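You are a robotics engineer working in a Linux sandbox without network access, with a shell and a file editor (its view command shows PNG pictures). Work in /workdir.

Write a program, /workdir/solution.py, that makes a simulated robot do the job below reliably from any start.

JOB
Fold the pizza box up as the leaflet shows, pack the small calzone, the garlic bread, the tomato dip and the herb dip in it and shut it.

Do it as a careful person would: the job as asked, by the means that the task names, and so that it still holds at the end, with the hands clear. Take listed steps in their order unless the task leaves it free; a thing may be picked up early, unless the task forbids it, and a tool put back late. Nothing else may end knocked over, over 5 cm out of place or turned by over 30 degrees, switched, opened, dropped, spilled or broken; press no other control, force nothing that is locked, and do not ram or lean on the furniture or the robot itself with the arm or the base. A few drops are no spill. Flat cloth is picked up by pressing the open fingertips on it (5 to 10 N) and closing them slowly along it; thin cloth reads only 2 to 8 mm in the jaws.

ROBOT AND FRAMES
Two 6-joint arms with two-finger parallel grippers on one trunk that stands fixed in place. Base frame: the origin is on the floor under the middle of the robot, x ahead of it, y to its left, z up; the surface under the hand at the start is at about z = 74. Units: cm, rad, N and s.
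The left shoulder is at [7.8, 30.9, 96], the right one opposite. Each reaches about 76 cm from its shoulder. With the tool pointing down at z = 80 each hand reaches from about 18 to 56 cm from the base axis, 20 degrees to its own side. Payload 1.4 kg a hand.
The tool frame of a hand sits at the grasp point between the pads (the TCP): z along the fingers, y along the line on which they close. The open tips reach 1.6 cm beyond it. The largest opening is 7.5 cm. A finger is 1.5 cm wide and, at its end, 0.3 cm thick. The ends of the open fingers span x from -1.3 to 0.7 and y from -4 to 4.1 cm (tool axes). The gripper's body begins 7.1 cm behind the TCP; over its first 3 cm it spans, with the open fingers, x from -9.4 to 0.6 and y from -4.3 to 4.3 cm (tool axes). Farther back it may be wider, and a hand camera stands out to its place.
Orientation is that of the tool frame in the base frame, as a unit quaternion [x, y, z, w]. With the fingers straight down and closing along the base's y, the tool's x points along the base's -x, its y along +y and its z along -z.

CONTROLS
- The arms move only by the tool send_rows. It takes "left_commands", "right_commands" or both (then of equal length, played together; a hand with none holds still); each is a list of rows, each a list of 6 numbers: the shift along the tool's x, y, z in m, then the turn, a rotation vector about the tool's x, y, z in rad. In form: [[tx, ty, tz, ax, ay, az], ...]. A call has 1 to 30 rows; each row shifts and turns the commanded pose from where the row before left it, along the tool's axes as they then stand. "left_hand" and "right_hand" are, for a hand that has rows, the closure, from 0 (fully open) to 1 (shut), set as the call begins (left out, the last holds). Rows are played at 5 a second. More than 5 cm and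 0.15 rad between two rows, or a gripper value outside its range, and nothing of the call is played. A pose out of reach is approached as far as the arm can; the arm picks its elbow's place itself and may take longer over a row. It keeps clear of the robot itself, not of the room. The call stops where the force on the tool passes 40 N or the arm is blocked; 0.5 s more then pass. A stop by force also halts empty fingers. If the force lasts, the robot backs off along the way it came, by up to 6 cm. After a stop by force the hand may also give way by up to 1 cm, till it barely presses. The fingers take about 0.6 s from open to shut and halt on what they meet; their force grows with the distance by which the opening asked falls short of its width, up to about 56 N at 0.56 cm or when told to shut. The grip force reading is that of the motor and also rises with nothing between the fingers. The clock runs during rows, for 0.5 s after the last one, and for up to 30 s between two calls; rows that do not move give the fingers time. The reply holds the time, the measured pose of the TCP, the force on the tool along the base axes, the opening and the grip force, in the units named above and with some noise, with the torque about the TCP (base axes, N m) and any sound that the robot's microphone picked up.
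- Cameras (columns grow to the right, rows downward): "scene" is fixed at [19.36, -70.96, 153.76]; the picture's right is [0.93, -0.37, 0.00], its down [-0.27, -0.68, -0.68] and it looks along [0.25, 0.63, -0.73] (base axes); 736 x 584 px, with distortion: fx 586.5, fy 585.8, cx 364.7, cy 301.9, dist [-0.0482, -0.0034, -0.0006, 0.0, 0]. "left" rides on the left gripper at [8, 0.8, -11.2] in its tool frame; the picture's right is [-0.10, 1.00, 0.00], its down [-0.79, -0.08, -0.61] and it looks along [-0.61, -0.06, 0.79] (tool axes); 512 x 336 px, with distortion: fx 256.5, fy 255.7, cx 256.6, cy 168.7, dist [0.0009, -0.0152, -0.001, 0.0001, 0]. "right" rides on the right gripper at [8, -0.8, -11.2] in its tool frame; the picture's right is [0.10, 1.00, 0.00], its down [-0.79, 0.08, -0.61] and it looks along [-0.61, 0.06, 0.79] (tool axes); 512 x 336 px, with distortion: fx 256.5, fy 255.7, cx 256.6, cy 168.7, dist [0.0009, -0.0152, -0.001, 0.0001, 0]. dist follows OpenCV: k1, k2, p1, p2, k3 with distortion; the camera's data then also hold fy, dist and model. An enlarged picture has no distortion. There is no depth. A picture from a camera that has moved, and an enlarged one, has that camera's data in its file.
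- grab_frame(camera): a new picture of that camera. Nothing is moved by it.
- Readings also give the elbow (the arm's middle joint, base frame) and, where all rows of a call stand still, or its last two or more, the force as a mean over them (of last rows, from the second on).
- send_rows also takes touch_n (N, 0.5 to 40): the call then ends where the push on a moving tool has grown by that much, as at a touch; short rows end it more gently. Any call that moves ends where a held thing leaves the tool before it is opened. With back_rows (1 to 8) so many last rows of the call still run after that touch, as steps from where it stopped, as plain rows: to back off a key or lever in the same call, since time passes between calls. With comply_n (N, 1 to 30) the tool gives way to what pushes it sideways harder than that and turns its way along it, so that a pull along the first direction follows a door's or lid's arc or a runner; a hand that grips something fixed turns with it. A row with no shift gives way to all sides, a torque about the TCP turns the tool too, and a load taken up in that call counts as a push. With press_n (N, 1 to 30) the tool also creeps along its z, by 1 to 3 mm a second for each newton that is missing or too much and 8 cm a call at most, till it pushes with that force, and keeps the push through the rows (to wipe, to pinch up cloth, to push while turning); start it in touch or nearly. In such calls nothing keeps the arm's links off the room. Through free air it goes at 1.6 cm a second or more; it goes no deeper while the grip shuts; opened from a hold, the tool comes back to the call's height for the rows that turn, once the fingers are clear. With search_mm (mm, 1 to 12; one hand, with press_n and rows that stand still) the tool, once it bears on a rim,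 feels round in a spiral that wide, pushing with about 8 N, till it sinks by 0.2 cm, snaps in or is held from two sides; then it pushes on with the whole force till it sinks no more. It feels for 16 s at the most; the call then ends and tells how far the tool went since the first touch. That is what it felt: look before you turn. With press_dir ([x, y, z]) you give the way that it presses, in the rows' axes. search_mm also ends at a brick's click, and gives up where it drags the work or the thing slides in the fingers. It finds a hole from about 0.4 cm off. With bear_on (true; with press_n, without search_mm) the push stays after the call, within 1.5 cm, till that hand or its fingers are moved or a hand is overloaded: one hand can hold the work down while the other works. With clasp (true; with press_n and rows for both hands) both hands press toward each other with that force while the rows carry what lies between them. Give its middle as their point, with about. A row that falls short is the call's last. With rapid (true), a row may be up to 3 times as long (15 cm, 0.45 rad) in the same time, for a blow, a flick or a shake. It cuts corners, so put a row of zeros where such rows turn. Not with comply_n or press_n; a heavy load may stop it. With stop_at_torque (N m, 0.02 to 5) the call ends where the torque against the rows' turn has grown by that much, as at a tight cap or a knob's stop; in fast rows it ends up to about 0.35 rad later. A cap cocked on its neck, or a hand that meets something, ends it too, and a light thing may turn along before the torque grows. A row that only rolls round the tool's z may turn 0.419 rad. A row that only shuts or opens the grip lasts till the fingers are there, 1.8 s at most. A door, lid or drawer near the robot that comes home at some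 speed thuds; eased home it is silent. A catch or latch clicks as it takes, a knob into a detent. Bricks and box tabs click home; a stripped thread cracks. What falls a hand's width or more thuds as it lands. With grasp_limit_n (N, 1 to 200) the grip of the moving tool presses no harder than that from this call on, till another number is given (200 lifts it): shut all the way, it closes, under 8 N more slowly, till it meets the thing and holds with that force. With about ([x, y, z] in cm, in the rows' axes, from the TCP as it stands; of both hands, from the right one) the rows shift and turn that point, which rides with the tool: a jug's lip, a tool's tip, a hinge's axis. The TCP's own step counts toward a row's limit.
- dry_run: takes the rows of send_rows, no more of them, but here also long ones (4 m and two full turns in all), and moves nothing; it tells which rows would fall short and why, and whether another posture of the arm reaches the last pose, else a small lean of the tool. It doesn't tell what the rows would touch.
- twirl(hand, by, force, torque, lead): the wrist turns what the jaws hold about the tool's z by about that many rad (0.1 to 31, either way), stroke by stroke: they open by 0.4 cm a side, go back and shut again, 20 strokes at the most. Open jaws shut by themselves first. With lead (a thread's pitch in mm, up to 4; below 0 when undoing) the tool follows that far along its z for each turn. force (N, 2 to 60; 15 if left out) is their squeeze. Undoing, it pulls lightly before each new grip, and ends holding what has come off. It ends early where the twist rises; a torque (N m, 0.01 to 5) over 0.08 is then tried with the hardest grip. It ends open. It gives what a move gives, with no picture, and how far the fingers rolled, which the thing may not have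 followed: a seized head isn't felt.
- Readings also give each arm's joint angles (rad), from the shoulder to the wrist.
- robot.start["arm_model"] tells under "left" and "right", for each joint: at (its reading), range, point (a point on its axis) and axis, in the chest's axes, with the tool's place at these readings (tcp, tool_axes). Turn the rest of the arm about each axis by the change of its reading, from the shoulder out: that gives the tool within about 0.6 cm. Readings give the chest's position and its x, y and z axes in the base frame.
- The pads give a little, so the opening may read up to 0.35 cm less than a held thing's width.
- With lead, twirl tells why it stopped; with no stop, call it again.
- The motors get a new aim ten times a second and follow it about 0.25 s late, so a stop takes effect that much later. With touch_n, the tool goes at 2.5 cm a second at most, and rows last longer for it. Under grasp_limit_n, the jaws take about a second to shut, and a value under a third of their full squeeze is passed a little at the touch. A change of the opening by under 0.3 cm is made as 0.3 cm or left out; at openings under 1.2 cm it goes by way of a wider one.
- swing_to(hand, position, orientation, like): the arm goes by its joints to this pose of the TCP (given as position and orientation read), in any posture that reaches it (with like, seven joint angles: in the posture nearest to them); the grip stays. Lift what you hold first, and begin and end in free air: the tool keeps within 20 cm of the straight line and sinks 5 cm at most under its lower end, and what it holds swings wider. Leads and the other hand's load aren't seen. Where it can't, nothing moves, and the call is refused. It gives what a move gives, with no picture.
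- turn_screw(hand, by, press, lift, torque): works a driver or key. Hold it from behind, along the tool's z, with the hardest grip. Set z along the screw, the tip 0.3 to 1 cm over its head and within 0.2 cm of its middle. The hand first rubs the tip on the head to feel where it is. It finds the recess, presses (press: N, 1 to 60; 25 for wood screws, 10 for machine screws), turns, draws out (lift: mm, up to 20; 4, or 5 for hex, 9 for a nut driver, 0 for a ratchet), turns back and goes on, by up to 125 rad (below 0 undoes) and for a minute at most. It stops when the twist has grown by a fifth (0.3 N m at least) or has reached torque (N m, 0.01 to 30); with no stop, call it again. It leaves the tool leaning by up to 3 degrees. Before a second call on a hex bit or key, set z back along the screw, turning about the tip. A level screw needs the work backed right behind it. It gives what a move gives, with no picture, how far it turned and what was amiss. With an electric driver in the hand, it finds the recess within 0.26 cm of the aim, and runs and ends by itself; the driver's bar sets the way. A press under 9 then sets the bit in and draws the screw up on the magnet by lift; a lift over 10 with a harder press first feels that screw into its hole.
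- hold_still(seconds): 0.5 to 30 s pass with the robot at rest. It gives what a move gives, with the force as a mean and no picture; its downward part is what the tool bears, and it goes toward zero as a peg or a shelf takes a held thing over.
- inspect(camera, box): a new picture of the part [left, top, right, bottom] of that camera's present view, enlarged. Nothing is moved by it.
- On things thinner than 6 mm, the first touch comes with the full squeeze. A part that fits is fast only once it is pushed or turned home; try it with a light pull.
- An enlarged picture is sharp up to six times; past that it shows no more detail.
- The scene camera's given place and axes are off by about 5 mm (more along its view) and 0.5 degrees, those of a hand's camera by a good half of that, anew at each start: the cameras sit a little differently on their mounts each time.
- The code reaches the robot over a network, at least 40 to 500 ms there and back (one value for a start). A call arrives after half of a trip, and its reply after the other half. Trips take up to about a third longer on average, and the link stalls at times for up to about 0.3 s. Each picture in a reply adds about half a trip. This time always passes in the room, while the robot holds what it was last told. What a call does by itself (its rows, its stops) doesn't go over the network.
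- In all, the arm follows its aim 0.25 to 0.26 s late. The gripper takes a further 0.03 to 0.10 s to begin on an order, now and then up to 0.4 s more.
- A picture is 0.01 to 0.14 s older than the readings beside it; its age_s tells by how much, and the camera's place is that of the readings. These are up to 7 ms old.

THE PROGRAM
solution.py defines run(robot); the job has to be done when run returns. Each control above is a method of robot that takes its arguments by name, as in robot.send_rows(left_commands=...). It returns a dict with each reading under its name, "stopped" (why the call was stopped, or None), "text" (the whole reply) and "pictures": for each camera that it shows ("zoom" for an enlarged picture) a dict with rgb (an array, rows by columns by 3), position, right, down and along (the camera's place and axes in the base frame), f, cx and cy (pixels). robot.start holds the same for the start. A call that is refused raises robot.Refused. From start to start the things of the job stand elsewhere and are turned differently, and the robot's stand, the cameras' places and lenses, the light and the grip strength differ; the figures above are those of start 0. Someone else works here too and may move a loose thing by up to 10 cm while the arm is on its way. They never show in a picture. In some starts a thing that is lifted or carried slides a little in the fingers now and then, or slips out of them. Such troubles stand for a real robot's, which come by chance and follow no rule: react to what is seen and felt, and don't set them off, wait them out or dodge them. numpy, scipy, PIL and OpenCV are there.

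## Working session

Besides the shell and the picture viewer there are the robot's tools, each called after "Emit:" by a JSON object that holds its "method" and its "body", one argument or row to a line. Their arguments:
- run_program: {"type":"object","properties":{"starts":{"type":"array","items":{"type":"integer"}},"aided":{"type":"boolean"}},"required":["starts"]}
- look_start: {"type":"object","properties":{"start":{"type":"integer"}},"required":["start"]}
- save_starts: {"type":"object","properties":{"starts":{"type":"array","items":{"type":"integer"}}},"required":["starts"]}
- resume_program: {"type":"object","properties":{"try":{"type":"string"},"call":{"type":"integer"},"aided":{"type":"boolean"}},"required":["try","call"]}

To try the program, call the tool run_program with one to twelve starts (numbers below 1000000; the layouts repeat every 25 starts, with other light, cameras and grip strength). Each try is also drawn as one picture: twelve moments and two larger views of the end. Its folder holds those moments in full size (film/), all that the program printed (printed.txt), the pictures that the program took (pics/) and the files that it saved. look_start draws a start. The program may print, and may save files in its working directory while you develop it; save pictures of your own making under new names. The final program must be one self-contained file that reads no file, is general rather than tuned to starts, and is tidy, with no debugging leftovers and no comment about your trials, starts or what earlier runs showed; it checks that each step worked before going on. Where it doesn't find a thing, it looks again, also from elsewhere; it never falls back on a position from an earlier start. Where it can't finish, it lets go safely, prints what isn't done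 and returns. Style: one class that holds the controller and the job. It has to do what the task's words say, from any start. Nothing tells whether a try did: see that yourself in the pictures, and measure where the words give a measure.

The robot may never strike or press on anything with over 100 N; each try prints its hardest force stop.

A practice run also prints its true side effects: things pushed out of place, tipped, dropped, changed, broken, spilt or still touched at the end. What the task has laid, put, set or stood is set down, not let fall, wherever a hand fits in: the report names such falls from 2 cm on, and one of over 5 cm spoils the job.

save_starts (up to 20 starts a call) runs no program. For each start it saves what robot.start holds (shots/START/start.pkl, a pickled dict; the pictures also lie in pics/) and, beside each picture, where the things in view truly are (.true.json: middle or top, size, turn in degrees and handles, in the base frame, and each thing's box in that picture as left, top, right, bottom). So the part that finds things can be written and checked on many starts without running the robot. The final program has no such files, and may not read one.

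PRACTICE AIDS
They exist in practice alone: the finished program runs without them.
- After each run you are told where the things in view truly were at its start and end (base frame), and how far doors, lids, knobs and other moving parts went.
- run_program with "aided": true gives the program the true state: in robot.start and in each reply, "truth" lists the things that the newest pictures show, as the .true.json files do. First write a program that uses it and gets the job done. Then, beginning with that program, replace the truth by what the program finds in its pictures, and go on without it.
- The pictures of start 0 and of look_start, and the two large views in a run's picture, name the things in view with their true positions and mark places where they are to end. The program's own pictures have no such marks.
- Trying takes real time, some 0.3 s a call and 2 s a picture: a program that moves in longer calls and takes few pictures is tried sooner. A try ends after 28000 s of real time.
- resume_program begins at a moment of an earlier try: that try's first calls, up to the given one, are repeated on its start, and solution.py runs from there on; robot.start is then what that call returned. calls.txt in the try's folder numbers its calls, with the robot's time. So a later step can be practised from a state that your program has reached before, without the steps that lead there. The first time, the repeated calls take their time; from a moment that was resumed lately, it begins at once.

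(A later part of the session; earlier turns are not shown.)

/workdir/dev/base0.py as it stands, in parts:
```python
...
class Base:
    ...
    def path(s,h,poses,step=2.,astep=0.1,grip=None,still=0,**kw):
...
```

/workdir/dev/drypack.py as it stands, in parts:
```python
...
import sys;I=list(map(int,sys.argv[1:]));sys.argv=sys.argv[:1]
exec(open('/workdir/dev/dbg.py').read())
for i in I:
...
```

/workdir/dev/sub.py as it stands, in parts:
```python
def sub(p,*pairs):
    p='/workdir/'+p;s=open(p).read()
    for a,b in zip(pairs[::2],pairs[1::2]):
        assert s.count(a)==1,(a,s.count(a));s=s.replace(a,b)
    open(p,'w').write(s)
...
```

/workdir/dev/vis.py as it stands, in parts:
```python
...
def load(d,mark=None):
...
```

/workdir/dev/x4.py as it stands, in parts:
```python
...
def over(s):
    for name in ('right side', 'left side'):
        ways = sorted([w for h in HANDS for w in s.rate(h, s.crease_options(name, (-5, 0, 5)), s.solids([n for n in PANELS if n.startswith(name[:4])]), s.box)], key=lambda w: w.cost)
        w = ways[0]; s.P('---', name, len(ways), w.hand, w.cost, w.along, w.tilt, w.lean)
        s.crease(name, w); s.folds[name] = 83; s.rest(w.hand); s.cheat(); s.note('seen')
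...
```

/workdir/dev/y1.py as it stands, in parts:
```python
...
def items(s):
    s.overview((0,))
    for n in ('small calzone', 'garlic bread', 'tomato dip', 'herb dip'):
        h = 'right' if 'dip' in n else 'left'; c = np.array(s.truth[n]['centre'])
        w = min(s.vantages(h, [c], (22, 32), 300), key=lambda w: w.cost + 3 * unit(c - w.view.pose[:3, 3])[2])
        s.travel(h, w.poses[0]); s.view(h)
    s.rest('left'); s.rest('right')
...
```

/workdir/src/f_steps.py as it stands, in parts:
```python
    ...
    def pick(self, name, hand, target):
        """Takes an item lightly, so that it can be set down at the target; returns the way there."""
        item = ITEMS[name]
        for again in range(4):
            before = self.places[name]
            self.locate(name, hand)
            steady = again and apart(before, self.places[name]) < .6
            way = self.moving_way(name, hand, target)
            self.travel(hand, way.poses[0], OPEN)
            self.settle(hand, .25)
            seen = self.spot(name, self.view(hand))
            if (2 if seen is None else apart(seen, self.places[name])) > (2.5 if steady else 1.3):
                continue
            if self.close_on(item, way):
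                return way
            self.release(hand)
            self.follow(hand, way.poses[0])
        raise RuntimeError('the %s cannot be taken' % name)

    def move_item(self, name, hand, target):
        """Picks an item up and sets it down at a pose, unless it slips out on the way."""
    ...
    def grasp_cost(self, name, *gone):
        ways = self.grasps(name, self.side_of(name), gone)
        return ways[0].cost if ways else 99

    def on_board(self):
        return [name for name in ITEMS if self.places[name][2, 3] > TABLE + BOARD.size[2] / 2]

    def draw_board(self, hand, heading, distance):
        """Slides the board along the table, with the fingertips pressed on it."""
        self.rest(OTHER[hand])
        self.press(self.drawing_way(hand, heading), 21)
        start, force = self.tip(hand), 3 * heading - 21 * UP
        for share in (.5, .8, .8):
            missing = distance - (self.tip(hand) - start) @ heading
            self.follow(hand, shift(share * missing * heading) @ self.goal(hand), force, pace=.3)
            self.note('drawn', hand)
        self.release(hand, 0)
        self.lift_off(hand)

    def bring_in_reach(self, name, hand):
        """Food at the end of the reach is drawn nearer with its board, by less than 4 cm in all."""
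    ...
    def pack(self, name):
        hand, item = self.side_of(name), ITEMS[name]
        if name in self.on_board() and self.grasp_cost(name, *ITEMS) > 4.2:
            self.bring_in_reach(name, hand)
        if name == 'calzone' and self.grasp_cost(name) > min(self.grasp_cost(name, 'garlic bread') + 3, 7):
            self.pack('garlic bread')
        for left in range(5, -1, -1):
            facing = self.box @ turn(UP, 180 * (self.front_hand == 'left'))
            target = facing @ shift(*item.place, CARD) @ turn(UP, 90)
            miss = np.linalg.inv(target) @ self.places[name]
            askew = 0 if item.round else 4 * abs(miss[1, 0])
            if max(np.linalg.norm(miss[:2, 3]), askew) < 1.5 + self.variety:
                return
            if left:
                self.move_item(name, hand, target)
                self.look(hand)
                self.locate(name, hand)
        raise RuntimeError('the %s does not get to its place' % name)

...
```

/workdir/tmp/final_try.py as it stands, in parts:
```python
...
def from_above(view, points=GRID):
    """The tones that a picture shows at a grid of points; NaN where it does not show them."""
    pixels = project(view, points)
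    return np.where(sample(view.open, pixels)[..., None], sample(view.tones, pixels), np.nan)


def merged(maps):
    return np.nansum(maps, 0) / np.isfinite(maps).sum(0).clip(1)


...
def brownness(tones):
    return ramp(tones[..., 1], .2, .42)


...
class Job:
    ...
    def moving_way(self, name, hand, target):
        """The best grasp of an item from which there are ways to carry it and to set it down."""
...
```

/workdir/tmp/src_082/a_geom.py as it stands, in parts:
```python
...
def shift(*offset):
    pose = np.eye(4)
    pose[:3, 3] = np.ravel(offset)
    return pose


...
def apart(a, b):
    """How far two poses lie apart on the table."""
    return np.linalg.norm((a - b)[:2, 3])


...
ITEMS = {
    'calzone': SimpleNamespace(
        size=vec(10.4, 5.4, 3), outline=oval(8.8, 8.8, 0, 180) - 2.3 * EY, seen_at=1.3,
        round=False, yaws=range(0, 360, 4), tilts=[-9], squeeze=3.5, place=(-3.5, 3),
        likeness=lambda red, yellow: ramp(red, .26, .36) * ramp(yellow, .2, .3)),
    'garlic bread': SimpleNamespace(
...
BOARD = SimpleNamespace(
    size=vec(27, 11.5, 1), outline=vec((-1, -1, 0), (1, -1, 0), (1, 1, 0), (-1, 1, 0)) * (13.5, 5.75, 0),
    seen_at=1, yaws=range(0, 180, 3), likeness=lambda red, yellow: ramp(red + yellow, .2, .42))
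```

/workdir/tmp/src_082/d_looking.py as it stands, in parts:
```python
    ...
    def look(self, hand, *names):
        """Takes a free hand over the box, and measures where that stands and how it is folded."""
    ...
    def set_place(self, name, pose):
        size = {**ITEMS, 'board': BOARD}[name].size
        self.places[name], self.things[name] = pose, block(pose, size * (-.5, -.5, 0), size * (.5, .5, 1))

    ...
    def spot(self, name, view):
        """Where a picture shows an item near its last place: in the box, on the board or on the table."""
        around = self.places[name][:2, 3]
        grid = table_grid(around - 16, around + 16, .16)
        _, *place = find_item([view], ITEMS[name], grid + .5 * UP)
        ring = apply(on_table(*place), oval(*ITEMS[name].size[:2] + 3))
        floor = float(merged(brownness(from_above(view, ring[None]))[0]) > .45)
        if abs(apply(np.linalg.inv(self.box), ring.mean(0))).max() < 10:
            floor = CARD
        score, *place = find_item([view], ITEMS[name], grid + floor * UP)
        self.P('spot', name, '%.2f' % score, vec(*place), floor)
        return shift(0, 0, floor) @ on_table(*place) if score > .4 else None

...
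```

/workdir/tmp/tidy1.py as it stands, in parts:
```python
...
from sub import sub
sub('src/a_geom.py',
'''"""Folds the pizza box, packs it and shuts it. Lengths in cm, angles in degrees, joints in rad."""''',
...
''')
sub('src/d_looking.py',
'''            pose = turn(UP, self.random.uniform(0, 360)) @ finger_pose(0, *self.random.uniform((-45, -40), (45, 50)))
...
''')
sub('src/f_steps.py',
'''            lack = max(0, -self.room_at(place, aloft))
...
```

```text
truly, at the start (base frame, cm): pizza box middle [47.7, -13.2, 74.1], turned 14.0 degrees; small calzone middle [42.3, 38.5, 76.5], turned 30.0 degrees; pizza box inside top [47.7, -13.0, 74.3], turned 14.0 degrees; garlic bread middle [53.8, 45.0, 76.2], turned 31.0 degrees; tomato dip middle [43.4, -47.7, 75.5], turned 139.0 degrees; herb dip middle [75.4, -34.4, 75.5], turned -166.0 degrees; pizza box left side middle [36.0, -16.1, 74.1], turned to 0.0 degrees (shut 90.0, open 0.0); pizza box left front ear middle [39.0, -28.5, 74.1], turned to -0.0 degrees (shut 90.0, open 0.0); pizza box left back ear middle [33.0, -3.9, 74.1], turned to 0.0 degrees (shut 90.0, open 0.0); serving board middle [47.6, 41.4, 74.5], turned -59.0 degrees; pizza box front wall middle [50.8, -25.4, 74.1], turned to -0.0 degrees (shut 90.0, open 0.0); pizza box back wall middle [44.7, -0.9, 74.1], turned to -0.0 degrees (shut 90.0, open 0.0); pizza box lid flap middle [39.0, 22.1, 74.1], turned to 0.0 degrees (shut 90.0, open 0.0); pizza box wall top middle [51.4, -28.1, 74.1], turned to -0.0 degrees (shut 90.0, open 0.0); pizza box left lid wing middle [30.9, 8.5, 74.1], turned to 0.0 degrees (shut 90.0, open 0.0); pizza box inner wall middle [52.1, -30.8, 74.1], turned to 0.0 degrees (shut 90.0, open 0.0)
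truly, at the end (base frame, cm): pizza box middle [40.5, -15.4, 74.1], turned 9.0 degrees; pizza box left front ear middle [35.4, -26.2, 76.6], turned to 89.6 degrees (shut 90.0, open 0.0); pizza box wall top middle [42.1, -25.1, 79.1], turned to 88.0 degrees (shut 90.0, open 0.0); pizza box front wall middle [42.1, -25.5, 76.6], turned to 89.4 degrees (shut 90.0, open 0.0); pizza box inner wall middle [42.0, -24.8, 76.7], turned to 91.1 degrees (shut 90.0, open 0.0); pizza box left side middle [31.0, -16.9, 76.6], turned to 89.6 degrees (shut 90.0, open 0.0); pizza box left lid wing middle [31.3, -16.4, 76.8], turned to 88.3 degrees (shut 90.0, open 0.0); pizza box lid middle [40.4, -14.7, 78.7], turned to 94.2 degrees (shut 90.0, open 0.0); serving board middle [48.2, 41.7, 74.5], turned -58.0 degrees; pizza box left back ear middle [32.1, -6.8, 76.6], turned to 89.7 degrees (shut 90.0, open 0.0); pizza box right lid wing middle [49.6, -13.5, 76.8], turned to 88.3 degrees (shut 90.0, open 0.0); pizza box right side middle [50.1, -13.9, 76.6], turned to 89.6 degrees (shut 90.0, open 0.0); pizza box back wall middle [38.9, -5.3, 76.6], turned to 87.7 degrees (shut 90.0, open 0.0)
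truly, parts that move: pizza box left side turns from 90 (shut) to 0 (open) degrees: 0 at the start, 0 to 143.2 on the way, 89.6 at the end; pizza box left front ear turns from 90 (shut) to 0 (open) degrees: -0 at the start, -33.4 to 139.9 on the way, 89.6 at the end; pizza box left back ear turns from 90 (shut) to 0 (open) degrees: 0 at the start, -16.4 to 160 on the way, 89.7 at the end; pizza box front wall turns from 90 (shut) to 0 (open) degrees: -0 at the start, -0 to 93.2 on the way, 89.4 at the end; pizza box back wall turns from 90 (shut) to 0 (open) degrees: -0 at the start, -1.7 to 90.7 on the way, 87.7 at the end; pizza box lid flap turns from 90 (shut) to 0 (open) degrees: 0 at the start, -20.3 to 118.1 on the way, 85.6 at the end; pizza box wall top turns from 90 (shut) to 0 (open) degrees: -0 at the start, -1.6 to 98.2 on the way, 88 at the end; pizza box left lid wing turns from 90 (shut) to 0 (open) degrees: 0 at the start, -0.6 to 148.6 on the way, 88.3 at the end

start 138: the program ran to its end; ended at 1854 s after 1426 calls; force stops 0; side effects: none; picture: runs/082_start138/film.png
truly, at the start (base frame, cm): pizza box middle [42.6, -7.0, 74.1], turned -6.0 degrees; small calzone middle [49.6, 47.9, 76.5], turned 158.0 degrees; pizza box inside top [42.6, -6.8, 74.3], turned -6.0 degrees; garlic bread middle [37.4, 52.8, 76.2], turned 158.0 degrees; tomato dip middle [60.3, -23.1, 75.5], turned -110.0 degrees; herb dip middle [39.4, -35.6, 75.5], turned 147.0 degrees; pizza box left lid wing middle [34.2, 19.1, 74.1], turned to 0.0 degrees (shut 90.0, open 0.0); pizza box lid middle [45.3, 17.6, 74.1], turned to 0.0 degrees (shut 90.0, open 0.0); pizza box lid flap middle [46.5, 29.1, 74.1], turned to 0.0 degrees (shut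 90.0, open 0.0); pizza box left back ear middle [31.9, 6.8, 74.1], turned to 0.0 degrees (shut 90.0, open 0.0); pizza box back wall middle [43.9, 5.5, 74.1], turned to -0.0 degrees (shut 90.0, open 0.0); pizza box right lid wing middle [56.4, 16.7, 74.1], turned to 0.0 degrees (shut 90.0, open 0.0); pizza box inner wall middle [40.6, -25.1, 74.1], turned to 0.0 degrees (shut 90.0, open 0.0); pizza box left side middle [30.5, -5.7, 74.1], turned to 0.0 degrees (shut 90.0, open 0.0); pizza box wall top middle [40.9, -22.3, 74.1], turned to -0.0 degrees (shut 90.0, open 0.0); serving board middle [44.1, 50.2, 74.5], turned 68.0 degrees
truly, at the end (base frame, cm): pizza box wall top middle [39.9, -22.5, 79.1], turned to 86.7 degrees (shut 90.0, open 0.0); pizza box front wall middle [39.9, -22.8, 76.6], turned to 89.4 degrees (shut 90.0, open 0.0); pizza box inner wall middle [39.9, -22.1, 76.7], turned to 92.4 degrees (shut 90.0, open 0.0); pizza box lid flap middle [39.9, -21.7, 76.4], turned to 85.4 degrees (shut 90.0, open 0.0); serving board middle [44.1, 50.2, 74.5], turned 68.0 degrees; pizza box left side middle [29.7, -13.1, 76.6], turned to 89.6 degrees (shut 90.0, open 0.0); pizza box left lid wing middle [30.1, -12.7, 76.8], turned to 88.3 degrees (shut 90.0, open 0.0); pizza box lid middle [39.4, -11.9, 78.7], turned to 94.4 degrees (shut 90.0, open 0.0); pizza box right lid wing middle [48.6, -11.7, 76.8], turned to 88.7 degrees (shut 90.0, open 0.0); pizza box right side middle [49.1, -12.2, 76.6], turned to 89.6 degrees (shut 90.0, open 0.0); pizza box left back ear middle [32.0, -3.2, 76.6], turned to 89.6 degrees (shut 90.0, open 0.0); pizza box back wall middle [38.9, -2.4, 76.6], turned to 87.6 degrees (shut 90.0, open 0.0)
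truly, parts that move: pizza box left lid wing turns from 90 (shut) to 0 (open) degrees: 0 at the start, -0.3 to 148.5 on the way, 88.3 at the end; pizza box lid turns from 90 (shut) to 0 (open) degrees: 0 at the start, -1.4 to 94.4 on the way, 94.4 at the end; pizza box lid flap turns from 90 (shut) to 0 (open) degrees: 0 at the start, -19.2 to 109.7 on the way, 85.4 at the end; pizza box left back ear turns from 90 (shut) to 0 (open) degrees: 0 at the start, -20.2 to 149.8 on the way, 89.6 at the end; pizza box back wall turns from 90 (shut) to 0 (open) degrees: -0 at the start, -4 to 90.6 on the way, 87.6 at the end; pizza box right lid wing turns from 90 (shut) to 0 (open) degrees: 0 at the start, 0 to 149.8 on the way, 88.7 at the end; pizza box inner wall turns from 90 (shut) to 0 (open) degrees: 0 at the start, -1.5 to 109.2 on the way, 92.4 at the end; pizza box left side turns from 90 (shut) to 0 (open) degrees: 0 at the start, 0 to 144.6 on the way, 89.6 at the end

start 139: the program ran to its end; ended at 1893 s after 1465 calls; force stops 0; side effects: none; picture: runs/082_start139/film.png
truly, at the start (base frame, cm): pizza box middle [39.1, -3.2, 74.1], turned 37.0 degrees; small calzone middle [51.5, 46.0, 76.5], turned 87.0 degrees; pizza box inside top [39.0, -3.1, 74.3], turned 37.0 degrees; garlic bread middle [52.4, 59.1, 76.2], turned 87.0 degrees; tomato dip middle [27.3, -39.6, 75.5], turned -32.0 degrees; herb dip middle [38.1, -34.3, 75.5], turned 176.0 degrees; pizza box left side middle [29.5, -10.6, 74.1], turned to 0.0 degrees (shut 90.0, open 0.0); pizza box left front ear middle [37.3, -20.7, 74.1], turned to -0.0 degrees (shut 90.0, open 0.0); pizza box left back ear middle [21.9, -0.6, 74.1], turned to 0.0 degrees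 (shut 90.0, open 0.0); pizza box front wall middle [46.8, -13.3, 74.1], turned to -0.0 degrees (shut 90.0, open 0.0); pizza box wall top middle [48.5, -15.5, 74.1], turned to -0.0 degrees (shut 90.0, open 0.0); pizza box back wall middle [31.4, 6.8, 74.1], turned to -0.0 degrees (shut 90.0, open 0.0); pizza box inner wall middle [50.2, -17.6, 74.1], turned to 0.0 degrees (shut 90.0, open 0.0); serving board middle [52.0, 51.9, 74.5], turned -3.0 degrees; pizza box right side middle [48.7, 4.1, 74.1], turned to 0.0 degrees (shut 90.0, open 0.0); pizza box right front ear middle [56.5, -6.0, 74.1], turned to -0.0 degrees (shut 90.0, open 0.0)
truly, at the end (base frame, cm): pizza box middle [40.8, -8.5, 74.1], turned 9.0 degrees; pizza box wall top middle [42.4, -18.2, 79.1], turned to 87.9 degrees (shut 90.0, open 0.0); pizza box front wall middle [42.5, -18.5, 76.6], turned to 89.4 degrees (shut 90.0, open 0.0); pizza box inner wall middle [42.4, -17.8, 76.7], turned to 91.2 degrees (shut 90.0, open 0.0); pizza box lid flap middle [42.3, -17.4, 76.4], turned to 85.4 degrees (shut 90.0, open 0.0); pizza box left side middle [31.3, -10.0, 76.6], turned to 89.6 degrees (shut 90.0, open 0.0); pizza box left lid wing middle [31.6, -9.5, 76.8], turned to 88.4 degrees (shut 90.0, open 0.0); serving board middle [52.0, 52.0, 74.5], turned -3.0 degrees; pizza box lid middle [40.7, -7.8, 78.7], turned to 94.4 degrees (shut 90.0, open 0.0); pizza box right lid wing middle [49.9, -6.6, 76.8], turned to 88.5 degrees (shut 90.0, open 0.0); pizza box right side middle [50.4, -6.9, 76.6], turned to 89.6 degrees (shut 90.0, open 0.0); pizza box back wall middle [39.2, 1.7, 76.6], turned to 87.6 degrees (shut 90.0, open 0.0)
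truly, parts that move: pizza box left side turns from 90 (shut) to 0 (open) degrees: 0 at the start, 0 to 142.9 on the way, 89.6 at the end; pizza box left front ear turns from 90 (shut) to 0 (open) degrees: -0 at the start, -32.1 to 141.9 on the way, 89.6 at the end; pizza box left back ear turns from 90 (shut) to 0 (open) degrees: 0 at the start, -14.9 to 150.9 on the way, 89.5 at the end; pizza box front wall turns from 90 (shut) to 0 (open) degrees: -0 at the start, -0 to 93 on the way, 89.4 at the end; pizza box wall top turns from 90 (shut) to 0 (open) degrees: -0 at the start, -1.7 to 98.3 on the way, 87.9 at the end; pizza box back wall turns from 90 (shut) to 0 (open) degrees: -0 at the start, -2.3 to 90.6 on the way, 87.6 at the end; pizza box inner wall turns from 90 (shut) to 0 (open) degrees: 0 at the start, -1.5 to 109.3 on the way, 91.2 at the end; pizza box right side turns from 90 (shut) to 0 (open) degrees: 0 at the start, 0 to 145.6 on the way, 89.6 at the end

start 140: the program ran to its end; ended at 1764 s after 1379 calls; force stops 0; side effects: none; picture: runs/082_start140/film.png
truly, at the start (base frame, cm): pizza box middle [48.3, -2.3, 74.1], turned 16.0 degrees; small calzone middle [66.5, 50.4, 76.5], turned 156.0 degrees; pizza box inside top [48.3, -2.2, 74.3], turned 16.0 degrees; garlic bread middle [54.5, 56.0, 76.2], turned 156.0 degrees; tomato dip middle [70.2, -27.2, 75.5], turned -51.0 degrees; herb dip middle [58.3, -28.5, 75.5], turned 173.0 degrees; pizza box lid flap middle [38.6, 32.7, 74.1], turned to 0.0 degrees (shut 90.0, open 0.0); pizza box left front ear middle [40.1, -17.8, 74.1], turned to -0.0 degrees (shut 90.0, open 0.0); serving board middle [61.0, 53.0, 74.5], turned 66.0 degrees; pizza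 box inner wall middle [53.2, -19.8, 74.1], turned to 0.0 degrees (shut 90.0, open 0.0); pizza box wall top middle [52.5, -17.2, 74.1], turned to -0.0 degrees (shut 90.0, open 0.0); pizza box lid middle [41.7, 21.5, 74.1], turned to 0.0 degrees (shut 90.0, open 0.0); pizza box left lid wing middle [30.9, 18.8, 74.1], turned to 0.0 degrees (shut 90.0, open 0.0); pizza box front wall middle [51.7, -14.5, 74.1], turned to -0.0 degrees (shut 90.0, open 0.0); pizza box right lid wing middle [52.3, 24.8, 74.1], turned to 0.0 degrees (shut 90.0, open 0.0)
truly, at the end (base frame, cm): pizza box middle [41.4, -10.6, 74.1], turned 6.0 degrees; pizza box inside top [41.3, -10.5, 74.3], turned 6.0 degrees; pizza box left front ear middle [35.8, -21.2, 76.6], turned to 89.6 degrees (shut 90.0, open 0.0); pizza box wall top middle [42.5, -20.4, 79.1], turned to 87.8 degrees (shut 90.0, open 0.0); pizza box front wall middle [42.5, -20.8, 76.6], turned to 89.4 degrees (shut 90.0, open 0.0); pizza box inner wall middle [42.4, -20.0, 76.7], turned to 91.3 degrees (shut 90.0, open 0.0); pizza box lid flap middle [42.4, -19.6, 76.4], turned to 85.3 degrees (shut 90.0, open 0.0); pizza box left side middle [31.8, -11.7, 76.6], turned to 89.6 degrees (shut 90.0, open 0.0); pizza box left lid wing middle [32.1, -11.2, 76.8], turned to 88.2 degrees (shut 90.0, open 0.0); pizza box lid middle [41.3, -9.9, 78.7], turned to 94.4 degrees (shut 90.0, open 0.0); pizza box right lid wing middle [50.5, -9.2, 76.8], turned to 88.3 degrees (shut 90.0, open 0.0); pizza box right side middle [51.0, -9.6, 76.6], turned to 89.6 degrees (shut 90.0, open 0.0); pizza box left back ear middle [33.4, -1.6, 76.6], turned to 89.5 degrees (shut 90.0, open 0.0); serving board middle [61.1, 53.0, 74.5], turned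 66.0 degrees; pizza box back wall middle [40.2, -0.4, 76.6], turned to 87.5 degrees (shut 90.0, open 0.0); pizza box right back ear middle [47.1, -0.1, 76.6], turned to 89.6 degrees (shut 90.0, open 0.0)
truly, parts that move: pizza box lid flap turns from 90 (shut) to 0 (open) degrees: 0 at the start, -18.7 to 110.3 on the way, 85.3 at the end; pizza box left front ear turns from 90 (shut) to 0 (open) degrees: -0 at the start, -32.7 to 139.4 on the way, 89.6 at the end; pizza box inner wall turns from 90 (shut) to 0 (open) degrees: 0 at the start, -1.7 to 109 on the way, 91.3 at the end; pizza box wall top turns from 90 (shut) to 0 (open) degrees: -0 at the start, -1.5 to 98.3 on the way, 87.8 at the end; pizza box lid turns from 90 (shut) to 0 (open) degrees: 0 at the start, -1.5 to 94.4 on the way, 94.4 at the end; pizza box left lid wing turns from 90 (shut) to 0 (open) degrees: 0 at the start, -0.5 to 148 on the way, 88.2 at the end; pizza box front wall turns from 90 (shut) to 0 (open) degrees: -0 at the start, -0 to 92.8 on the way, 89.4 at the end; pizza box right lid wing turns from 90 (shut) to 0 (open) degrees: 0 at the start, -0.2 to 149.1 on the way, 88.3 at the end

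start 141: the program ran to its end; ended at 1814 s after 1460 calls; force stops 0; side effects: none; picture: runs/082_start141/film.png
truly, at the start (base frame, cm): pizza box middle [53.2, 2.6, 74.1], turned 24.0 degrees; small calzone middle [68.3, 44.4, 76.5], turned 142.0 degrees; pizza box inside top [53.1, 2.8, 74.3], turned 24.0 degrees; garlic bread middle [57.9, 52.5, 76.2], turned 142.0 degrees; tomato dip middle [53.0, -25.7, 75.5], turned 99.0 degrees; herb dip middle [65.2, -33.5, 75.5], turned -94.0 degrees; pizza box lid flap middle [38.5, 35.9, 74.1], turned to 0.0 degrees (shut 90.0, open 0.0); pizza box lid middle [43.2, 25.3, 74.1], turned to 0.0 degrees (shut 90.0, open 0.0); serving board middle [63.6, 48.1, 74.5], turned 52.0 degrees; pizza box right lid wing middle [53.3, 30.1, 74.1], turned to 0.0 degrees (shut 90.0, open 0.0); pizza box left lid wing middle [32.9, 21.1, 74.1], turned to 0.0 degrees (shut 90.0, open 0.0); pizza box left front ear middle [47.3, -13.9, 74.1], turned to -0.0 degrees (shut 90.0, open 0.0)
truly, at the end (base frame, cm): pizza box middle [38.8, -11.4, 74.1], turned 2.0 degrees; pizza box wall top middle [39.1, -21.2, 79.1], turned to 88.6 degrees (shut 90.0, open 0.0); pizza box front wall middle [39.1, -21.6, 76.6], turned to 89.4 degrees (shut 90.0, open 0.0); pizza box inner wall middle [39.1, -20.8, 76.7], turned to 90.5 degrees (shut 90.0, open 0.0); pizza box lid flap middle [39.1, -20.4, 76.4], turned to 85.3 degrees (shut 90.0, open 0.0); pizza box left side middle [29.1, -11.7, 76.6], turned to 89.6 degrees (shut 90.0, open 0.0); pizza box left lid wing middle [29.5, -11.2, 76.8], turned to 88.3 degrees (shut 90.0, open 0.0); pizza box lid middle [38.8, -10.7, 78.7], turned to 94.4 degrees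 (shut 90.0, open 0.0); pizza box right lid wing middle [48.0, -10.6, 76.8], turned to 88.3 degrees (shut 90.0, open 0.0); pizza box right side middle [48.5, -11.0, 76.6], turned to 89.6 degrees (shut 90.0, open 0.0); pizza box left back ear middle [31.5, -1.8, 76.6], turned to 89.5 degrees (shut 90.0, open 0.0); serving board middle [61.5, 47.5, 74.5], turned 52.0 degrees; pizza box back wall middle [38.4, -1.1, 76.6], turned to 87.5 degrees (shut 90.0, open 0.0)
truly, parts that move: pizza box lid flap turns from 90 (shut) to 0 (open) degrees: 0 at the start, -18.8 to 115.1 on the way, 85.3 at the end; pizza box lid turns from 90 (shut) to 0 (open) degrees: 0 at the start, -1.4 to 94.4 on the way, 94.4 at the end; pizza box right lid wing turns from 90 (shut) to 0 (open) degrees: 0 at the start, 0 to 148.3 on the way, 88.3 at the end; pizza box left lid wing turns from 90 (shut) to 0 (open) degrees: 0 at the start, -0.1 to 148.2 on the way, 88.3 at the end; pizza box left front ear turns from 90 (shut) to 0 (open) degrees: -0 at the start, -32.5 to 140 on the way, 89.6 at the end; pizza box left back ear turns from 90 (shut) to 0 (open) degrees: 0 at the start, -19.4 to 162.4 on the way, 89.5 at the end; pizza box back wall turns from 90 (shut) to 0 (open) degrees: -0 at the start, -4 to 90.6 on the way, 87.5 at the end; pizza box right back ear turns from 90 (shut) to 0 (open) degrees: 0 at the start, -22.1 to 157.1 on the way, 89.5 at the end

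start 142: the program ran to its end; ended at 1399 s after 1261 calls; force stops 0; side effects: none; picture: runs/082_start142/film.png
truly, at the start (base frame, cm): pizza box middle [40.8, -0.7, 74.1], turned 31.0 degrees; small calzone middle [42.9, 41.4, 76.5], turned 66.0 degrees; pizza box inside top [40.7, -0.6, 74.3], turned 31.0 degrees; garlic bread middle [48.4, 53.4, 76.2], turned 66.0 degrees; tomato dip middle [62.5, -39.5, 75.5], turned -77.0 degrees; herb dip middle [46.9, -35.0, 75.5], turned -40.0 degrees; pizza box left side middle [30.5, -7.0, 74.1], turned to 0.0 degrees (shut 90.0, open 0.0); pizza box left front ear middle [37.1, -17.9, 74.1], turned to 0.0 degrees (shut 90.0, open 0.0); pizza box left back ear middle [24.0, 3.8, 74.1], turned to 0.0 degrees (shut 90.0, open 0.0); pizza box front wall middle [47.4, -11.5, 74.1], turned to -0.0 degrees (shut 90.0, open 0.0); serving board middle [45.5, 46.8, 74.5], turned -24.0 degrees; pizza box wall top middle [48.8, -13.9, 74.1], turned to -0.0 degrees (shut 90.0, open 0.0); pizza box inner wall middle [50.2, -16.2, 74.1], turned to -0.0 degrees (shut 90.0, open 0.0); pizza box back wall middle [34.3, 10.1, 74.1], turned to -0.0 degrees (shut 90.0, open 0.0); pizza box right side middle [51.2, 5.6, 74.1], turned to 0.0 degrees (shut 90.0, open 0.0); pizza box lid flap middle [22.0, 30.4, 74.1], turned to 0.0 degrees (shut 90.0, open 0.0)
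truly, at the end (base frame, cm): pizza box middle [38.2, -14.1, 74.1], turned 6.0 degrees; small calzone middle [43.4, 29.4, 75.5], turned -53.0 degrees; pizza box inside top [38.2, -13.9, 74.3], turned 6.0 degrees; garlic bread middle [48.4, 53.3, 76.2], turned 67.0 degrees; tomato dip middle [62.5, -39.5, 75.5], turned -77.0 degrees; herb dip middle [46.8, -50.2, 75.5], turned -10.0 degrees; pizza box left front ear middle [32.5, -24.6, 76.6], turned to 89.6 degrees (shut 90.0, open 0.0); pizza box lid flap middle [34.7, 19.1, 83.8], turned to 56.7 degrees (shut 90.0, open 0.0); pizza box wall top middle [39.2, -23.9, 79.1], turned to 88.9 degrees (shut 90.0, open 0.0); pizza box front wall middle [39.2, -24.2, 76.6], turned to 89.4 degrees (shut 90.0, open 0.0); serving board middle [45.5, 46.8, 74.5], turned -24.0 degrees; pizza box left side middle [28.5, -15.1, 76.6], turned to 89.2 degrees (shut 90.0, open 0.0); pizza box left lid wing middle [26.6, 8.4, 80.1], turned to 89.5 degrees (shut 90.0, open 0.0); pizza box lid middle [35.7, 9.8, 78.2], turned to 16.8 degrees (shut 90.0, open 0.0); pizza box right lid wing middle [44.9, 10.3, 80.1], turned to 88.9 degrees (shut 90.0, open 0.0); pizza box right side middle [47.8, -13.1, 76.6], turned to 89.2 degrees (shut 90.0, open 0.0)
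truly, parts that move: pizza box left side turns from 90 (shut) to 0 (open) degrees: 0 at the start, 0 to 142.8 on the way, 89.2 at the end; pizza box left front ear turns from 90 (shut) to 0 (open) degrees: 0 at the start, -31.5 to 139.6 on the way, 89.6 at the end; pizza box left back ear turns from 90 (shut) to 0 (open) degrees: 0 at the start, -14.5 to 147.6 on the way, 87.9 at the end; pizza box front wall turns from 90 (shut) to 0 (open) degrees: -0 at the start, -0 to 93.7 on the way, 89.4 at the end; pizza box wall top turns from 90 (shut) to 0 (open) degrees: -0 at the start, -1.6 to 98.3 on the way, 88.9 at the end; pizza box inner wall turns from 90 (shut) to 0 (open) degrees: -0 at the start, -1.6 to 108.5 on the way, 90.2 at the end; pizza box back wall turns from 90 (shut) to 0 (open) degrees: -0 at the start, -3.8 to 21.2 on the way, 5.2 at the end; pizza box right side turns from 90 (shut) to 0 (open) degrees: 0 at the start, 0 to 145.9 on the way, 89.2 at the end
The calzone slipped out of the fingers.
Could not pack the calzone: the calzone is not found.
Could not pack the calzone: the calzone is not found.
Could not pack the calzone: the calzone is not found.
```

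```bash
cd /workdir
sed -n '/== fold_flap/,$p' runs/082_start142/log.txt | cut -c1-170 | head -30; echo; sed -n '/== fold_flap/,/== calzone/p' runs/082_start134/log.txt | cut -c1-130 | head -50
```

```text
== fold_flap: call 1030, 1160 s, real 1706
spot calzone 0.95 [43.2 41.42 68. ] 1.0
carry calzone 0.0 5.9 4.4 [5.05 16.83 16.6 14.04 9.65]
spot calzone 0.91 [43.36 41.26 68. ] 1.0
 picked 3.8 N l [10.2 54.6 1.2] e [-0. -0.1 0. ] F [0 0 0] w4.79
!! 1056 heard thud
!! 1056 stopped in row 12 (left hand): the held thing left the tool; the comma
look 1073 0.76 [38.5 -14.1 5.8] lfe=97(90)
spot calzone 0.01 [42.24 50.38 0. ] 0.0
spot calzone 0.02 [45.16 49.72 312. ] 1.0
spot calzone 0.00 [32.5 36.1 356. ] 0.0
FAIL 1112 pack:2391 locate:1347 RuntimeError: the calzone is not found
 end
look 1138 0.75 [38.6 -13.8 6. ] ERR [-0.1 0.4 -0.1] lfe=97(90)
spot calzone 0.00 [32.5 36.1 356. ] 0.0
spot calzone 0.02 [46.76 54.82 48. ] 1.0
spot calzone 0.00 [32.5 36.1 356. ] 0.0
FAIL 1177 pack:2389 move_item:2302 pick:2285 locate:1347 RuntimeError: the calzone is not found
 end
spot calzone 0.01 [46.42 53.06 48. ] 1.0
spot calzone 0.00 [32.2 36.1 356. ] 0.0
spot calzone 0.00 [41.42 52.54 0. ] 1.0
FAIL 1240 pack:2389 move_item:2302 pick:2285 locate:1347 RuntimeError: the calzone is not found
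 end

== fold_flap: call 1108, 1406 s, real 1991
spot calzone 0.94 [65.78 43.2 260. ] 1.0
spot garlic bread 0.80 [63.14 30.2 76. ] 1.0
board [64.58 37.6 78. ]
 drawn l [24.7 46.5 0.7] e [0.9 0.1 -0.5] F [7 1 13] w0.00
 drawn l [22.1 46.3 0.7] e [0.9 0.2 -0.5] F [7 2 14] w0.00
 drawn l [21.4 46.3 0.6] e [0.8 0.2 -0.6] F [7 1 13] w0.00
spot calzone 0.93 [63.7 42.72 260. ] 1.0
spot calzone 0.91 [63.54 42.88 260. ] 1.0
spot garlic bread 0.83 [61.06 29.72 76. ] 1.0
board [61.94 36.88 78. ]
 drawn l [23.4 45.6 0.7] e [0.1 -0.2 -0.5] F [6 0 15] w0.00
 drawn l [23.1 45.5 0.7] e [0.9 -0.1 -0.6] F [7 0 14] w0.00
 drawn l [22. 45.4 0.6] e [0.7 -0.1 -0.6] F [7 0 14] w0.00
spot calzone 0.94 [63.22 42.72 260. ] 1.0
spot calzone 0.92 [63.38 42.56 260. ] 1.0
spot garlic bread 0.83 [60.42 29.4 76. ] 1.0
board [61.78 36.56 78. ]
spot garlic bread 0.85 [60.42 29.56 76. ] 1.0
carry garlic bread 1.7 2.8 3.3 [5.1 4.88 8.66 11.54 9.71]
spot garlic bread 0.84 [60.42 29.24 76. ] 1.0
 picked 4.4 N l [24.7 39.3 1.4] e [0.1 0.1 0.1] F [0 0 0] w3.92
 set l [4. 2.8 0.7] e [0.1 0. 0.1] F [1 0 3] w3.92
spot garlic bread 0.84 [43.42 -8.84 96. ] 0.27
spot calzone 0.94 [63.22 42.72 260. ] 1.0
carry-shift calzone 15.6 0.4 2.0 [4.89 4.91 4.92 4.94 4.95]
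spot calzone 0.66 [64.18 45.92 256. ] 1.0
spot calzone 0.93 [63.38 42.72 260. ] 1.0
carry-shift calzone 15.6 0.4 2.0 [4.89 4.91 4.92 4.94 4.95]
spot calzone 0.69 [63.86 45.44 256. ] 1.0
spot calzone 0.94 [63.22 42.72 260. ] 1.0
carry-shift calzone 15.6 0.4 2.0 [4.89 4.91 4.92 4.94 4.95]
spot calzone 0.67 [64.02 45.76 256. ] 1.0
spot calzone 0.93 [63.22 42.72 260. ] 1.0
carry-shift calzone 15.6 0.4 2.0 [4.89 4.91 4.92 4.94 4.95]
spot calzone 0.66 [64.18 45.6 256. ] 1.0
FAIL 1282 pack:2389 move_item:2302 pick:2297 RuntimeError: the calzone cannot be taken
 end
spot calzone 0.93 [63.22 42.72 260. ] 1.0
board [62.02 37.12 78. ]
spot calzone 0.94 [63.22 42.72 260. ] 1.0
carry-shift calzone 15.7 1.0 1.8 [4.89 4.89 4.89 4.89 4.89]
spot calzone 0.67 [64.02 45.6 256. ] 1.0
spot calzone 0.92 [63.38 42.72 260. ] 1.0
carry-shift calzone 15.9 1.1 1.9 [4.89 4.89 4.89 4.89 4.89]
spot calzone 0.73 [63.86 44.8 256. ] 1.0
 picked 3.4 N l [29.9 51.6 1.7] e [0.2 -0.2 -0. ] F [0 0 0] w4.97
 set l [29.5 51.7 1.8] e [-0. -0.1 0. ] F [-2 0 1] w4.97
look 1388 0.82 [39.8 -11.9 6. ] lfe=97(90)
spot calzone 0.95 [63.38 42.56 220. ] 1.0
```

```bash
cd /workdir && python3 - <<'EOF'
import pickle, cv2, numpy as np
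P=pickle.load(open('runs/082_start142/pics.pkl','rb'))
L=[]
for c,pics,r,t in P:
    if 1030<c<1115:
        for cam,p in pics.items():
            if cam=='left' and len(L)<6:
                im=cv2.resize(p['rgb'][...,::-1].copy(),(384,252),interpolation=cv2.INTER_AREA); cv2.putText(im,str(c),(4,18),0,.55,(0,255,255),2); L.append(im)
print({k:v for k,v in P[-1][3]['calzone'].items()})
print({k:v for k,v in P[10][3]['calzone'].items()})
cv2.imwrite('tmp/m.png',np.vstack([np.hstack(L[:3]),np.hstack(L[3:6])]))
EOF
```

```text
{'name': 'small calzone', 'centre': [43.4, 29.4, 75.5], 'size': [10.4, 5.4, 3.0], 'yaw': -53.0, 'tilt': 163, 'foot_top_z': [73.1, 77.9], 't': 1241}
{'name': 'small calzone', 'centre': [42.9, 41.4, 76.5], 'size': [10.4, 5.4, 3.0], 'yaw': 66.0, 'tilt': 0, 'foot_top_z': [75.0, 78.0], 't': 29}
```

View /workdir/tmp/m.png

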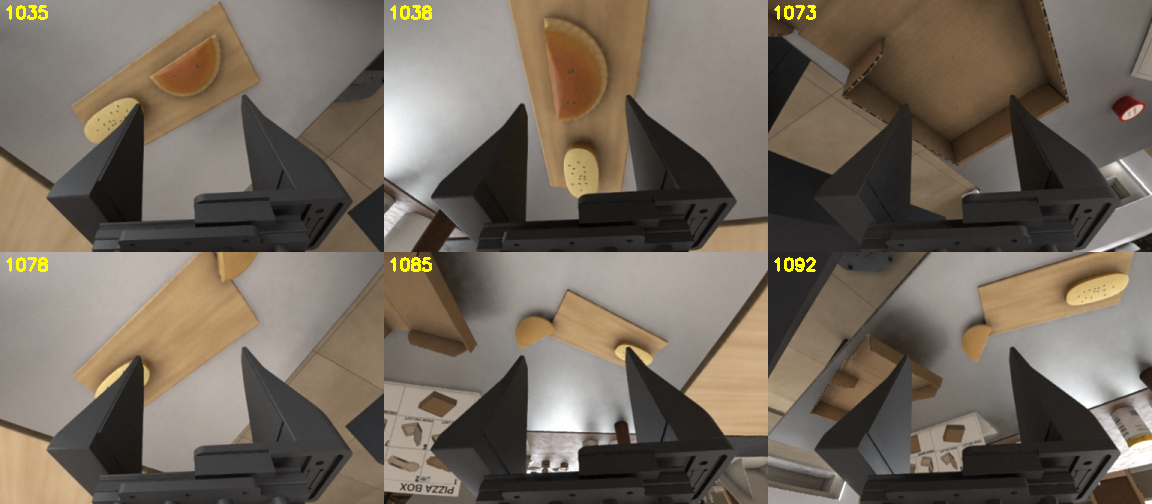

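```bash
cd /workdir
cat > tmp/falls.py <<'EOF'
import glob, re, pickle, numpy as np
for d in sorted(glob.glob('runs/07[0-27]_*')+glob.glob('runs/076_*')+glob.glob('runs/08[02-9]_*')):
    try: L=open(d+'/log.txt').read().splitlines()
    except OSError: continue
    item=None; P=None
    for l in L:
        if l.startswith('carry'): item=' '.join(w for w in l.split()[1:3] if w[0].isalpha())
        if l.startswith('==') or l.startswith(' set'): item=None
        m=re.match(r'!! (\d+) stopped in row (\d+) \((\w+) hand\): the held',l)
        if m and item:
            P=P or pickle.load(open(d+'/pics.pkl','rb')); c=int(m[1])
            b=[t[item] for k,_,_,t in P if k<c and item in t][-1]; a=next((t[item] for k,_,_,t in P if item in t and t[item]['t']>c),None)
            print(d[5:], item[:3], 'row',m[2], 'thud' if any(x.startswith('!! %d heard thud'%c) for x in L) else '', a and ('moved %.0f'%np.linalg.norm(np.subtract(a['centre'],b['centre'])), a['centre'], a.get('tilt')))
EOF
python3 tmp/falls.py
```

```text
070_start71 cal row 7  ('moved 8', [71.6, 36.9, 76.2], 17)
072_start57 cal row 4  ('moved 4', [52.3, 37.7, 76.5], 0)
072_start69 cal row 7  ('moved 10', [46.5, 42.9, 75.5], 0)
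072_start83 cal row 4  ('moved 0', [58.8, 55.6, 76.5], 0)
072_start84 cal row 8  ('moved 5', [65.2, 39.8, 77.6], 18)
072_start96 cal row 12  ('moved 4', [78.8, 44.4, 76.5], 0)
076_start90 cal row 7  ('moved 63', [37.9, -7.7, 75.8], 0)
076_start91 cal row 6  ('moved 59', [35.1, -7.4, 75.8], 0)
076_start93 cal row 8  ('moved 0', [33.8, 45.0, 76.5], 0)
077_start108 cal row 7  ('moved 68', [36.5, -8.5, 75.8], 0)
077_start109 cal row 12  ('moved 44', [54.2, -0.1, 75.4], 172)
077_start110 cal row 30  ('moved 42', [46.9, 3.0, 75.7], 172)
077_start110 gar row 8  ('moved 58', [43.7, -6.7, 75.5], 1)
077_start111 cal row 6  ('moved 60', [38.0, -8.5, 75.8], 0)
077_start118 cal row 7  ('moved 56', [39.9, -10.9, 75.8], 0)
077_start118 gar row 7  ('moved 45', [47.7, -11.8, 75.5], 0)
080_start114 her row 13  ('moved 10', [41.9, -43.1, 75.5], 0)
082_start142 cal row 12 thud ('moved 12', [43.4, 29.4, 75.5], 163)
```

```bash
cd /workdir
cat > tmp/widths.py <<'EOF'
import glob, sys, pickle, numpy as np
n=0
for d in sorted(sum((glob.glob('runs/%s_*'%r) for r in sys.argv[1:]),[])):
    S=pickle.load(open(d+'/sent.pkl','rb')); names=[l.split()[1][:3] for l in open(d+'/log.txt') if l.startswith('spot') or l.startswith(' picked')]
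    L=open(d+'/log.txt').read().splitlines(); items=[L[i-1].split()[1][:3] for i,l in enumerate(L) if l.startswith(' picked')]
    k=-1; cur=None; out=[]
    for c,h,st,*_,w in S:
        if st[-2:]==['close_on','grip']: k+=1; cur=[w]; out.append((items[k],cur))
        elif cur is not None and st[-2:]==['move_item','follow'] and len(cur)<5: cur.append(w)
    n+=len(out)
    o=[(i,np.round(w,2).tolist()) for i,w in out if np.ptp(w)>.07]
    if o: print(d[5:],*o)
print(n)
EOF
python3 tmp/widths.py 080 082; cat dev/x15.py | cut -c1-200 | head -40
```

```text
080_start109 ('gar', [4.21, 4.21, 4.21, 4.21, 3.62]) ('cal', [4.76, 4.76, 4.35, 4.26, 4.35])
080_start114 ('her', [4.51, 4.51, 2.69]) ('her', [4.55, 4.55, 4.55, 4.41, 4.41])
080_start115 ('tom', [4.58, 4.58, 4.43, 4.43, 4.43])
082_start133 ('cal', [5.04, 4.88, 4.78, 4.78, 4.78])
082_start142 ('cal', [4.79, 4.79, 3.1])
123

def run(robot):
    s = Dev(robot)
    try:
        s.calibrate(); s.find_things(); s.mark('calibrate'); s.mark('find_things')
        h = s.side_of('calzone'); arm = s.arms[h]; sh = arm.point[0]
        F = lambda: s.reading[h + '_finger_force']
        def wf(): return '%.2f/%.1f' % (s.reading[h + '_grip_width'], F())
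        P = s.P; out = []; s.P = lambda *a: out.append('*') if a[0] == '!!' else None
        R = np.random.default_rng(int(s.cameras['left'].pose[0, 3] * 1000))
        if s.grasp_cost('calzone', *ITEMS) > 4.2: s.bring_in_reach('calzone', h)
        s.move_item('garlic bread', h, s.box @ shift(0, 22, CARD) @ turn(UP, yaw_of(s.places['garlic bread']) - yaw_of(s.box)))
        homes = {n: s.places[n].copy() for n in ITEMS}
        for limit, name in itertools.product((3.5, 4.5, 5.5), ['calzone', 'calzone', 'garlic bread'] * 4):
            try:
                item = ITEMS[name]; size = item.size[1]; home = homes[name]
                s.locate(name, h); pl = s.places[name]
                if name != 'calzone': pl[2, 3] = TABLE + CARD
                tilt = R.choice((-10, -5, 0, 5)); item.tilts = [tilt]
                ways = s.rate(h, s.grasp_options(item), s.solids([name]), pl)
                if not ways: P(name, tilt, 'no way'); continue
                way = ways[0]; grasp = way.poses[1]; G = np.linalg.inv(pl) @ grasp
                out[:] = [name[0], limit, 'cost %.1f tilt %d along %.1f lean %.0f yaw %.0f :' % (way.cost, tilt, apply(G, TIP * UP)[0] - np.clip(2.5 * G[2, 0], -.5, .5) * G[0, 0], np.degrees(np.arcsin
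                s.travel(h, way.poses[0], OPEN); s.follow(h, shift(0, 0, .9) @ grasp, pace=1); s.settle(h, .25)
                s.follow(h, grasp, width=size + .9, pace=.4); s.push(h, -4 * UP); s.slacken(h); s.push(h, -3 * UP)
                w = s.grip(h, size - 1, rows=9, grasp_limit_n=limit); out.append(wf())
                if F() < 1.8: s.grip(h, w - .6, rows=8, grasp_limit_n=limit); out += ['again', wf()]
                g = s.goal(h); up = shift(0, 0, 1.5) @ g
                s.follow(h, up, 0, pace=2.5); out += ['#%d up' % s.calls, wf()]
                d = unit((sh - pl[:3, 3]) * (1, 1, 0)) * 1.5; a = s.places['board'][:3, 0]; a = 3 * a * np.sign(a @ (s.places['board'] - pl)[:3, 3])
                if F() > 1:
                    s.follow(h, [shift(o) @ up for o in (a, a + d + 1.2 * UP, d, 0 * a, a + 1.2 * UP, d, 0 * a) * 4], pace=2.5); out += ['mv', wf()]
                if F() > 1:
                    back = shift((home - pl)[:3, 3]) @ turn(UP, np.clip((yaw_of(home) - yaw_of(pl) + 90) % 180 - 90, -15, 15), pl[:3, 3])
                    try: s.follow(h, back @ up); g = back @ g; s.set_place(name, back @ pl)
                    except RuntimeError: out.append('noback')
                    s.follow(h, shift(0, 0, .2) @ g, pace=.7)
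                else: out.append('DROP')
                s.release(h); s.lift_off(h)
                P(*out)
```

```bash
cd /workdir
python3 - <<'EOF'
import sys; sys.path.insert(0,'/workdir/dev')
from sub import sub
sub('src/d_looking.py',
'''        floor = float(merged(brownness(from_above(view, ring[None]))[0]) > .45)
''','''        wooden = merged(brownness(from_above(view, ring[None]))[0])
        floor = BOARD.size[2] * (wooden > (.45 if ITEMS[name].round else .33))
''')
sub('src/f_steps.py',
'''            steady = again and apart(before, self.places[name]) < .6
''','''            steady = again and apart(before, self.places[name]) < .6
            if self.to_edge(name) < JUTTING + 1:
                self.set_place(name, shift(0, 0, -BOARD.size[2]) @ self.places[name])
''',
'''            if (2 if seen is None else apart(seen, self.places[name])) > (2.5 if steady else 1.3):''',
'''            if (2 if seen is None else apart(seen, self.places[name])) > (4 if steady else 1.3):''',
'''    def draw_board(self, hand, heading, distance):''',
'''    def to_edge(self, name):
        """For the calzone on the board, how far it is from its middle past its rim to the board's edge."""
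        if name != 'calzone' or name not in self.on_board():
            return np.inf
        _, heading, _, start = (np.linalg.inv(self.places['board']) @ self.places[name])[:2].T
        return ((BOARD.size[:2] / 2 - start * np.sign(heading)) / abs(heading).clip(.01)).min()

    def next_place(self, name, hand, target):
        """The calzone goes by way of the board's edge if it can: there a finger reaches below its rim."""
        here = self.places[name]
        if not JUTTING + 1 < self.to_edge(name) < 12:
            return target
        edge = here @ shift(0, self.to_edge(name) - JUTTING, 0)
        try:
            self.moving_way(name, hand, edge)
            self.set_place(name, shift(0, 0, -BOARD.size[2]) @ edge)
            return edge if self.moving_way(name, hand, target).handier is None else target
        except RuntimeError:
            return target
        finally:
            self.set_place(name, here)

    def draw_board(self, hand, heading, distance):''',
'''        if name in self.on_board() and self.grasp_cost(name, *ITEMS) > 4.2:
            self.bring_in_reach(name, hand)
''','''        if name in self.on_board() and (name == 'calzone' or self.grasp_cost(name, *ITEMS) > 4.2):
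            self.bring_in_reach(name, hand)
''',
'''                self.move_item(name, hand, target)
                self.look(hand)
''','''                self.move_item(name, hand, self.next_place(name, hand, target))
                self.look(hand)
''')
open('src/a_geom.py','a').write('')
s=open('src/a_geom.py').read().rstrip('\n')
open('src/a_geom.py','w').write(s+"\nJUTTING = 1.4  # with its middle this far from the board's edge, the calzone's rim juts out\n\n")
EOF
export OMP_NUM_THREADS=1; python3 dev/final.py tmp/final_try.py; grep -n -A3 "^JUTTING" tmp/final_try.py | cut -c1-60; cat dev/drypack.py | cut -c1-220
```

```text
2562 lines; over 110: 0 over 120: []
422:JUTTING = 1.4  # with its middle this far from the board
423-
424-
425-# ------------------------------------------------------
I=list(map(int,sys.argv[1:])) if 'sys' in dir() else None
import sys;I=list(map(int,sys.argv[1:]));sys.argv=sys.argv[:1]
exec(open('/workdir/dev/dbg.py').read())
for i in I:
    t=time.time();s=ready(i)
    for n in ITEMS:
        try: s.pack(n)
        except RuntimeError as e: s.out.append('FAIL %s %s'%(n,list(frames())[-2:]))
    print(i,*s.out,'%.0fs'%(time.time()-t))
```

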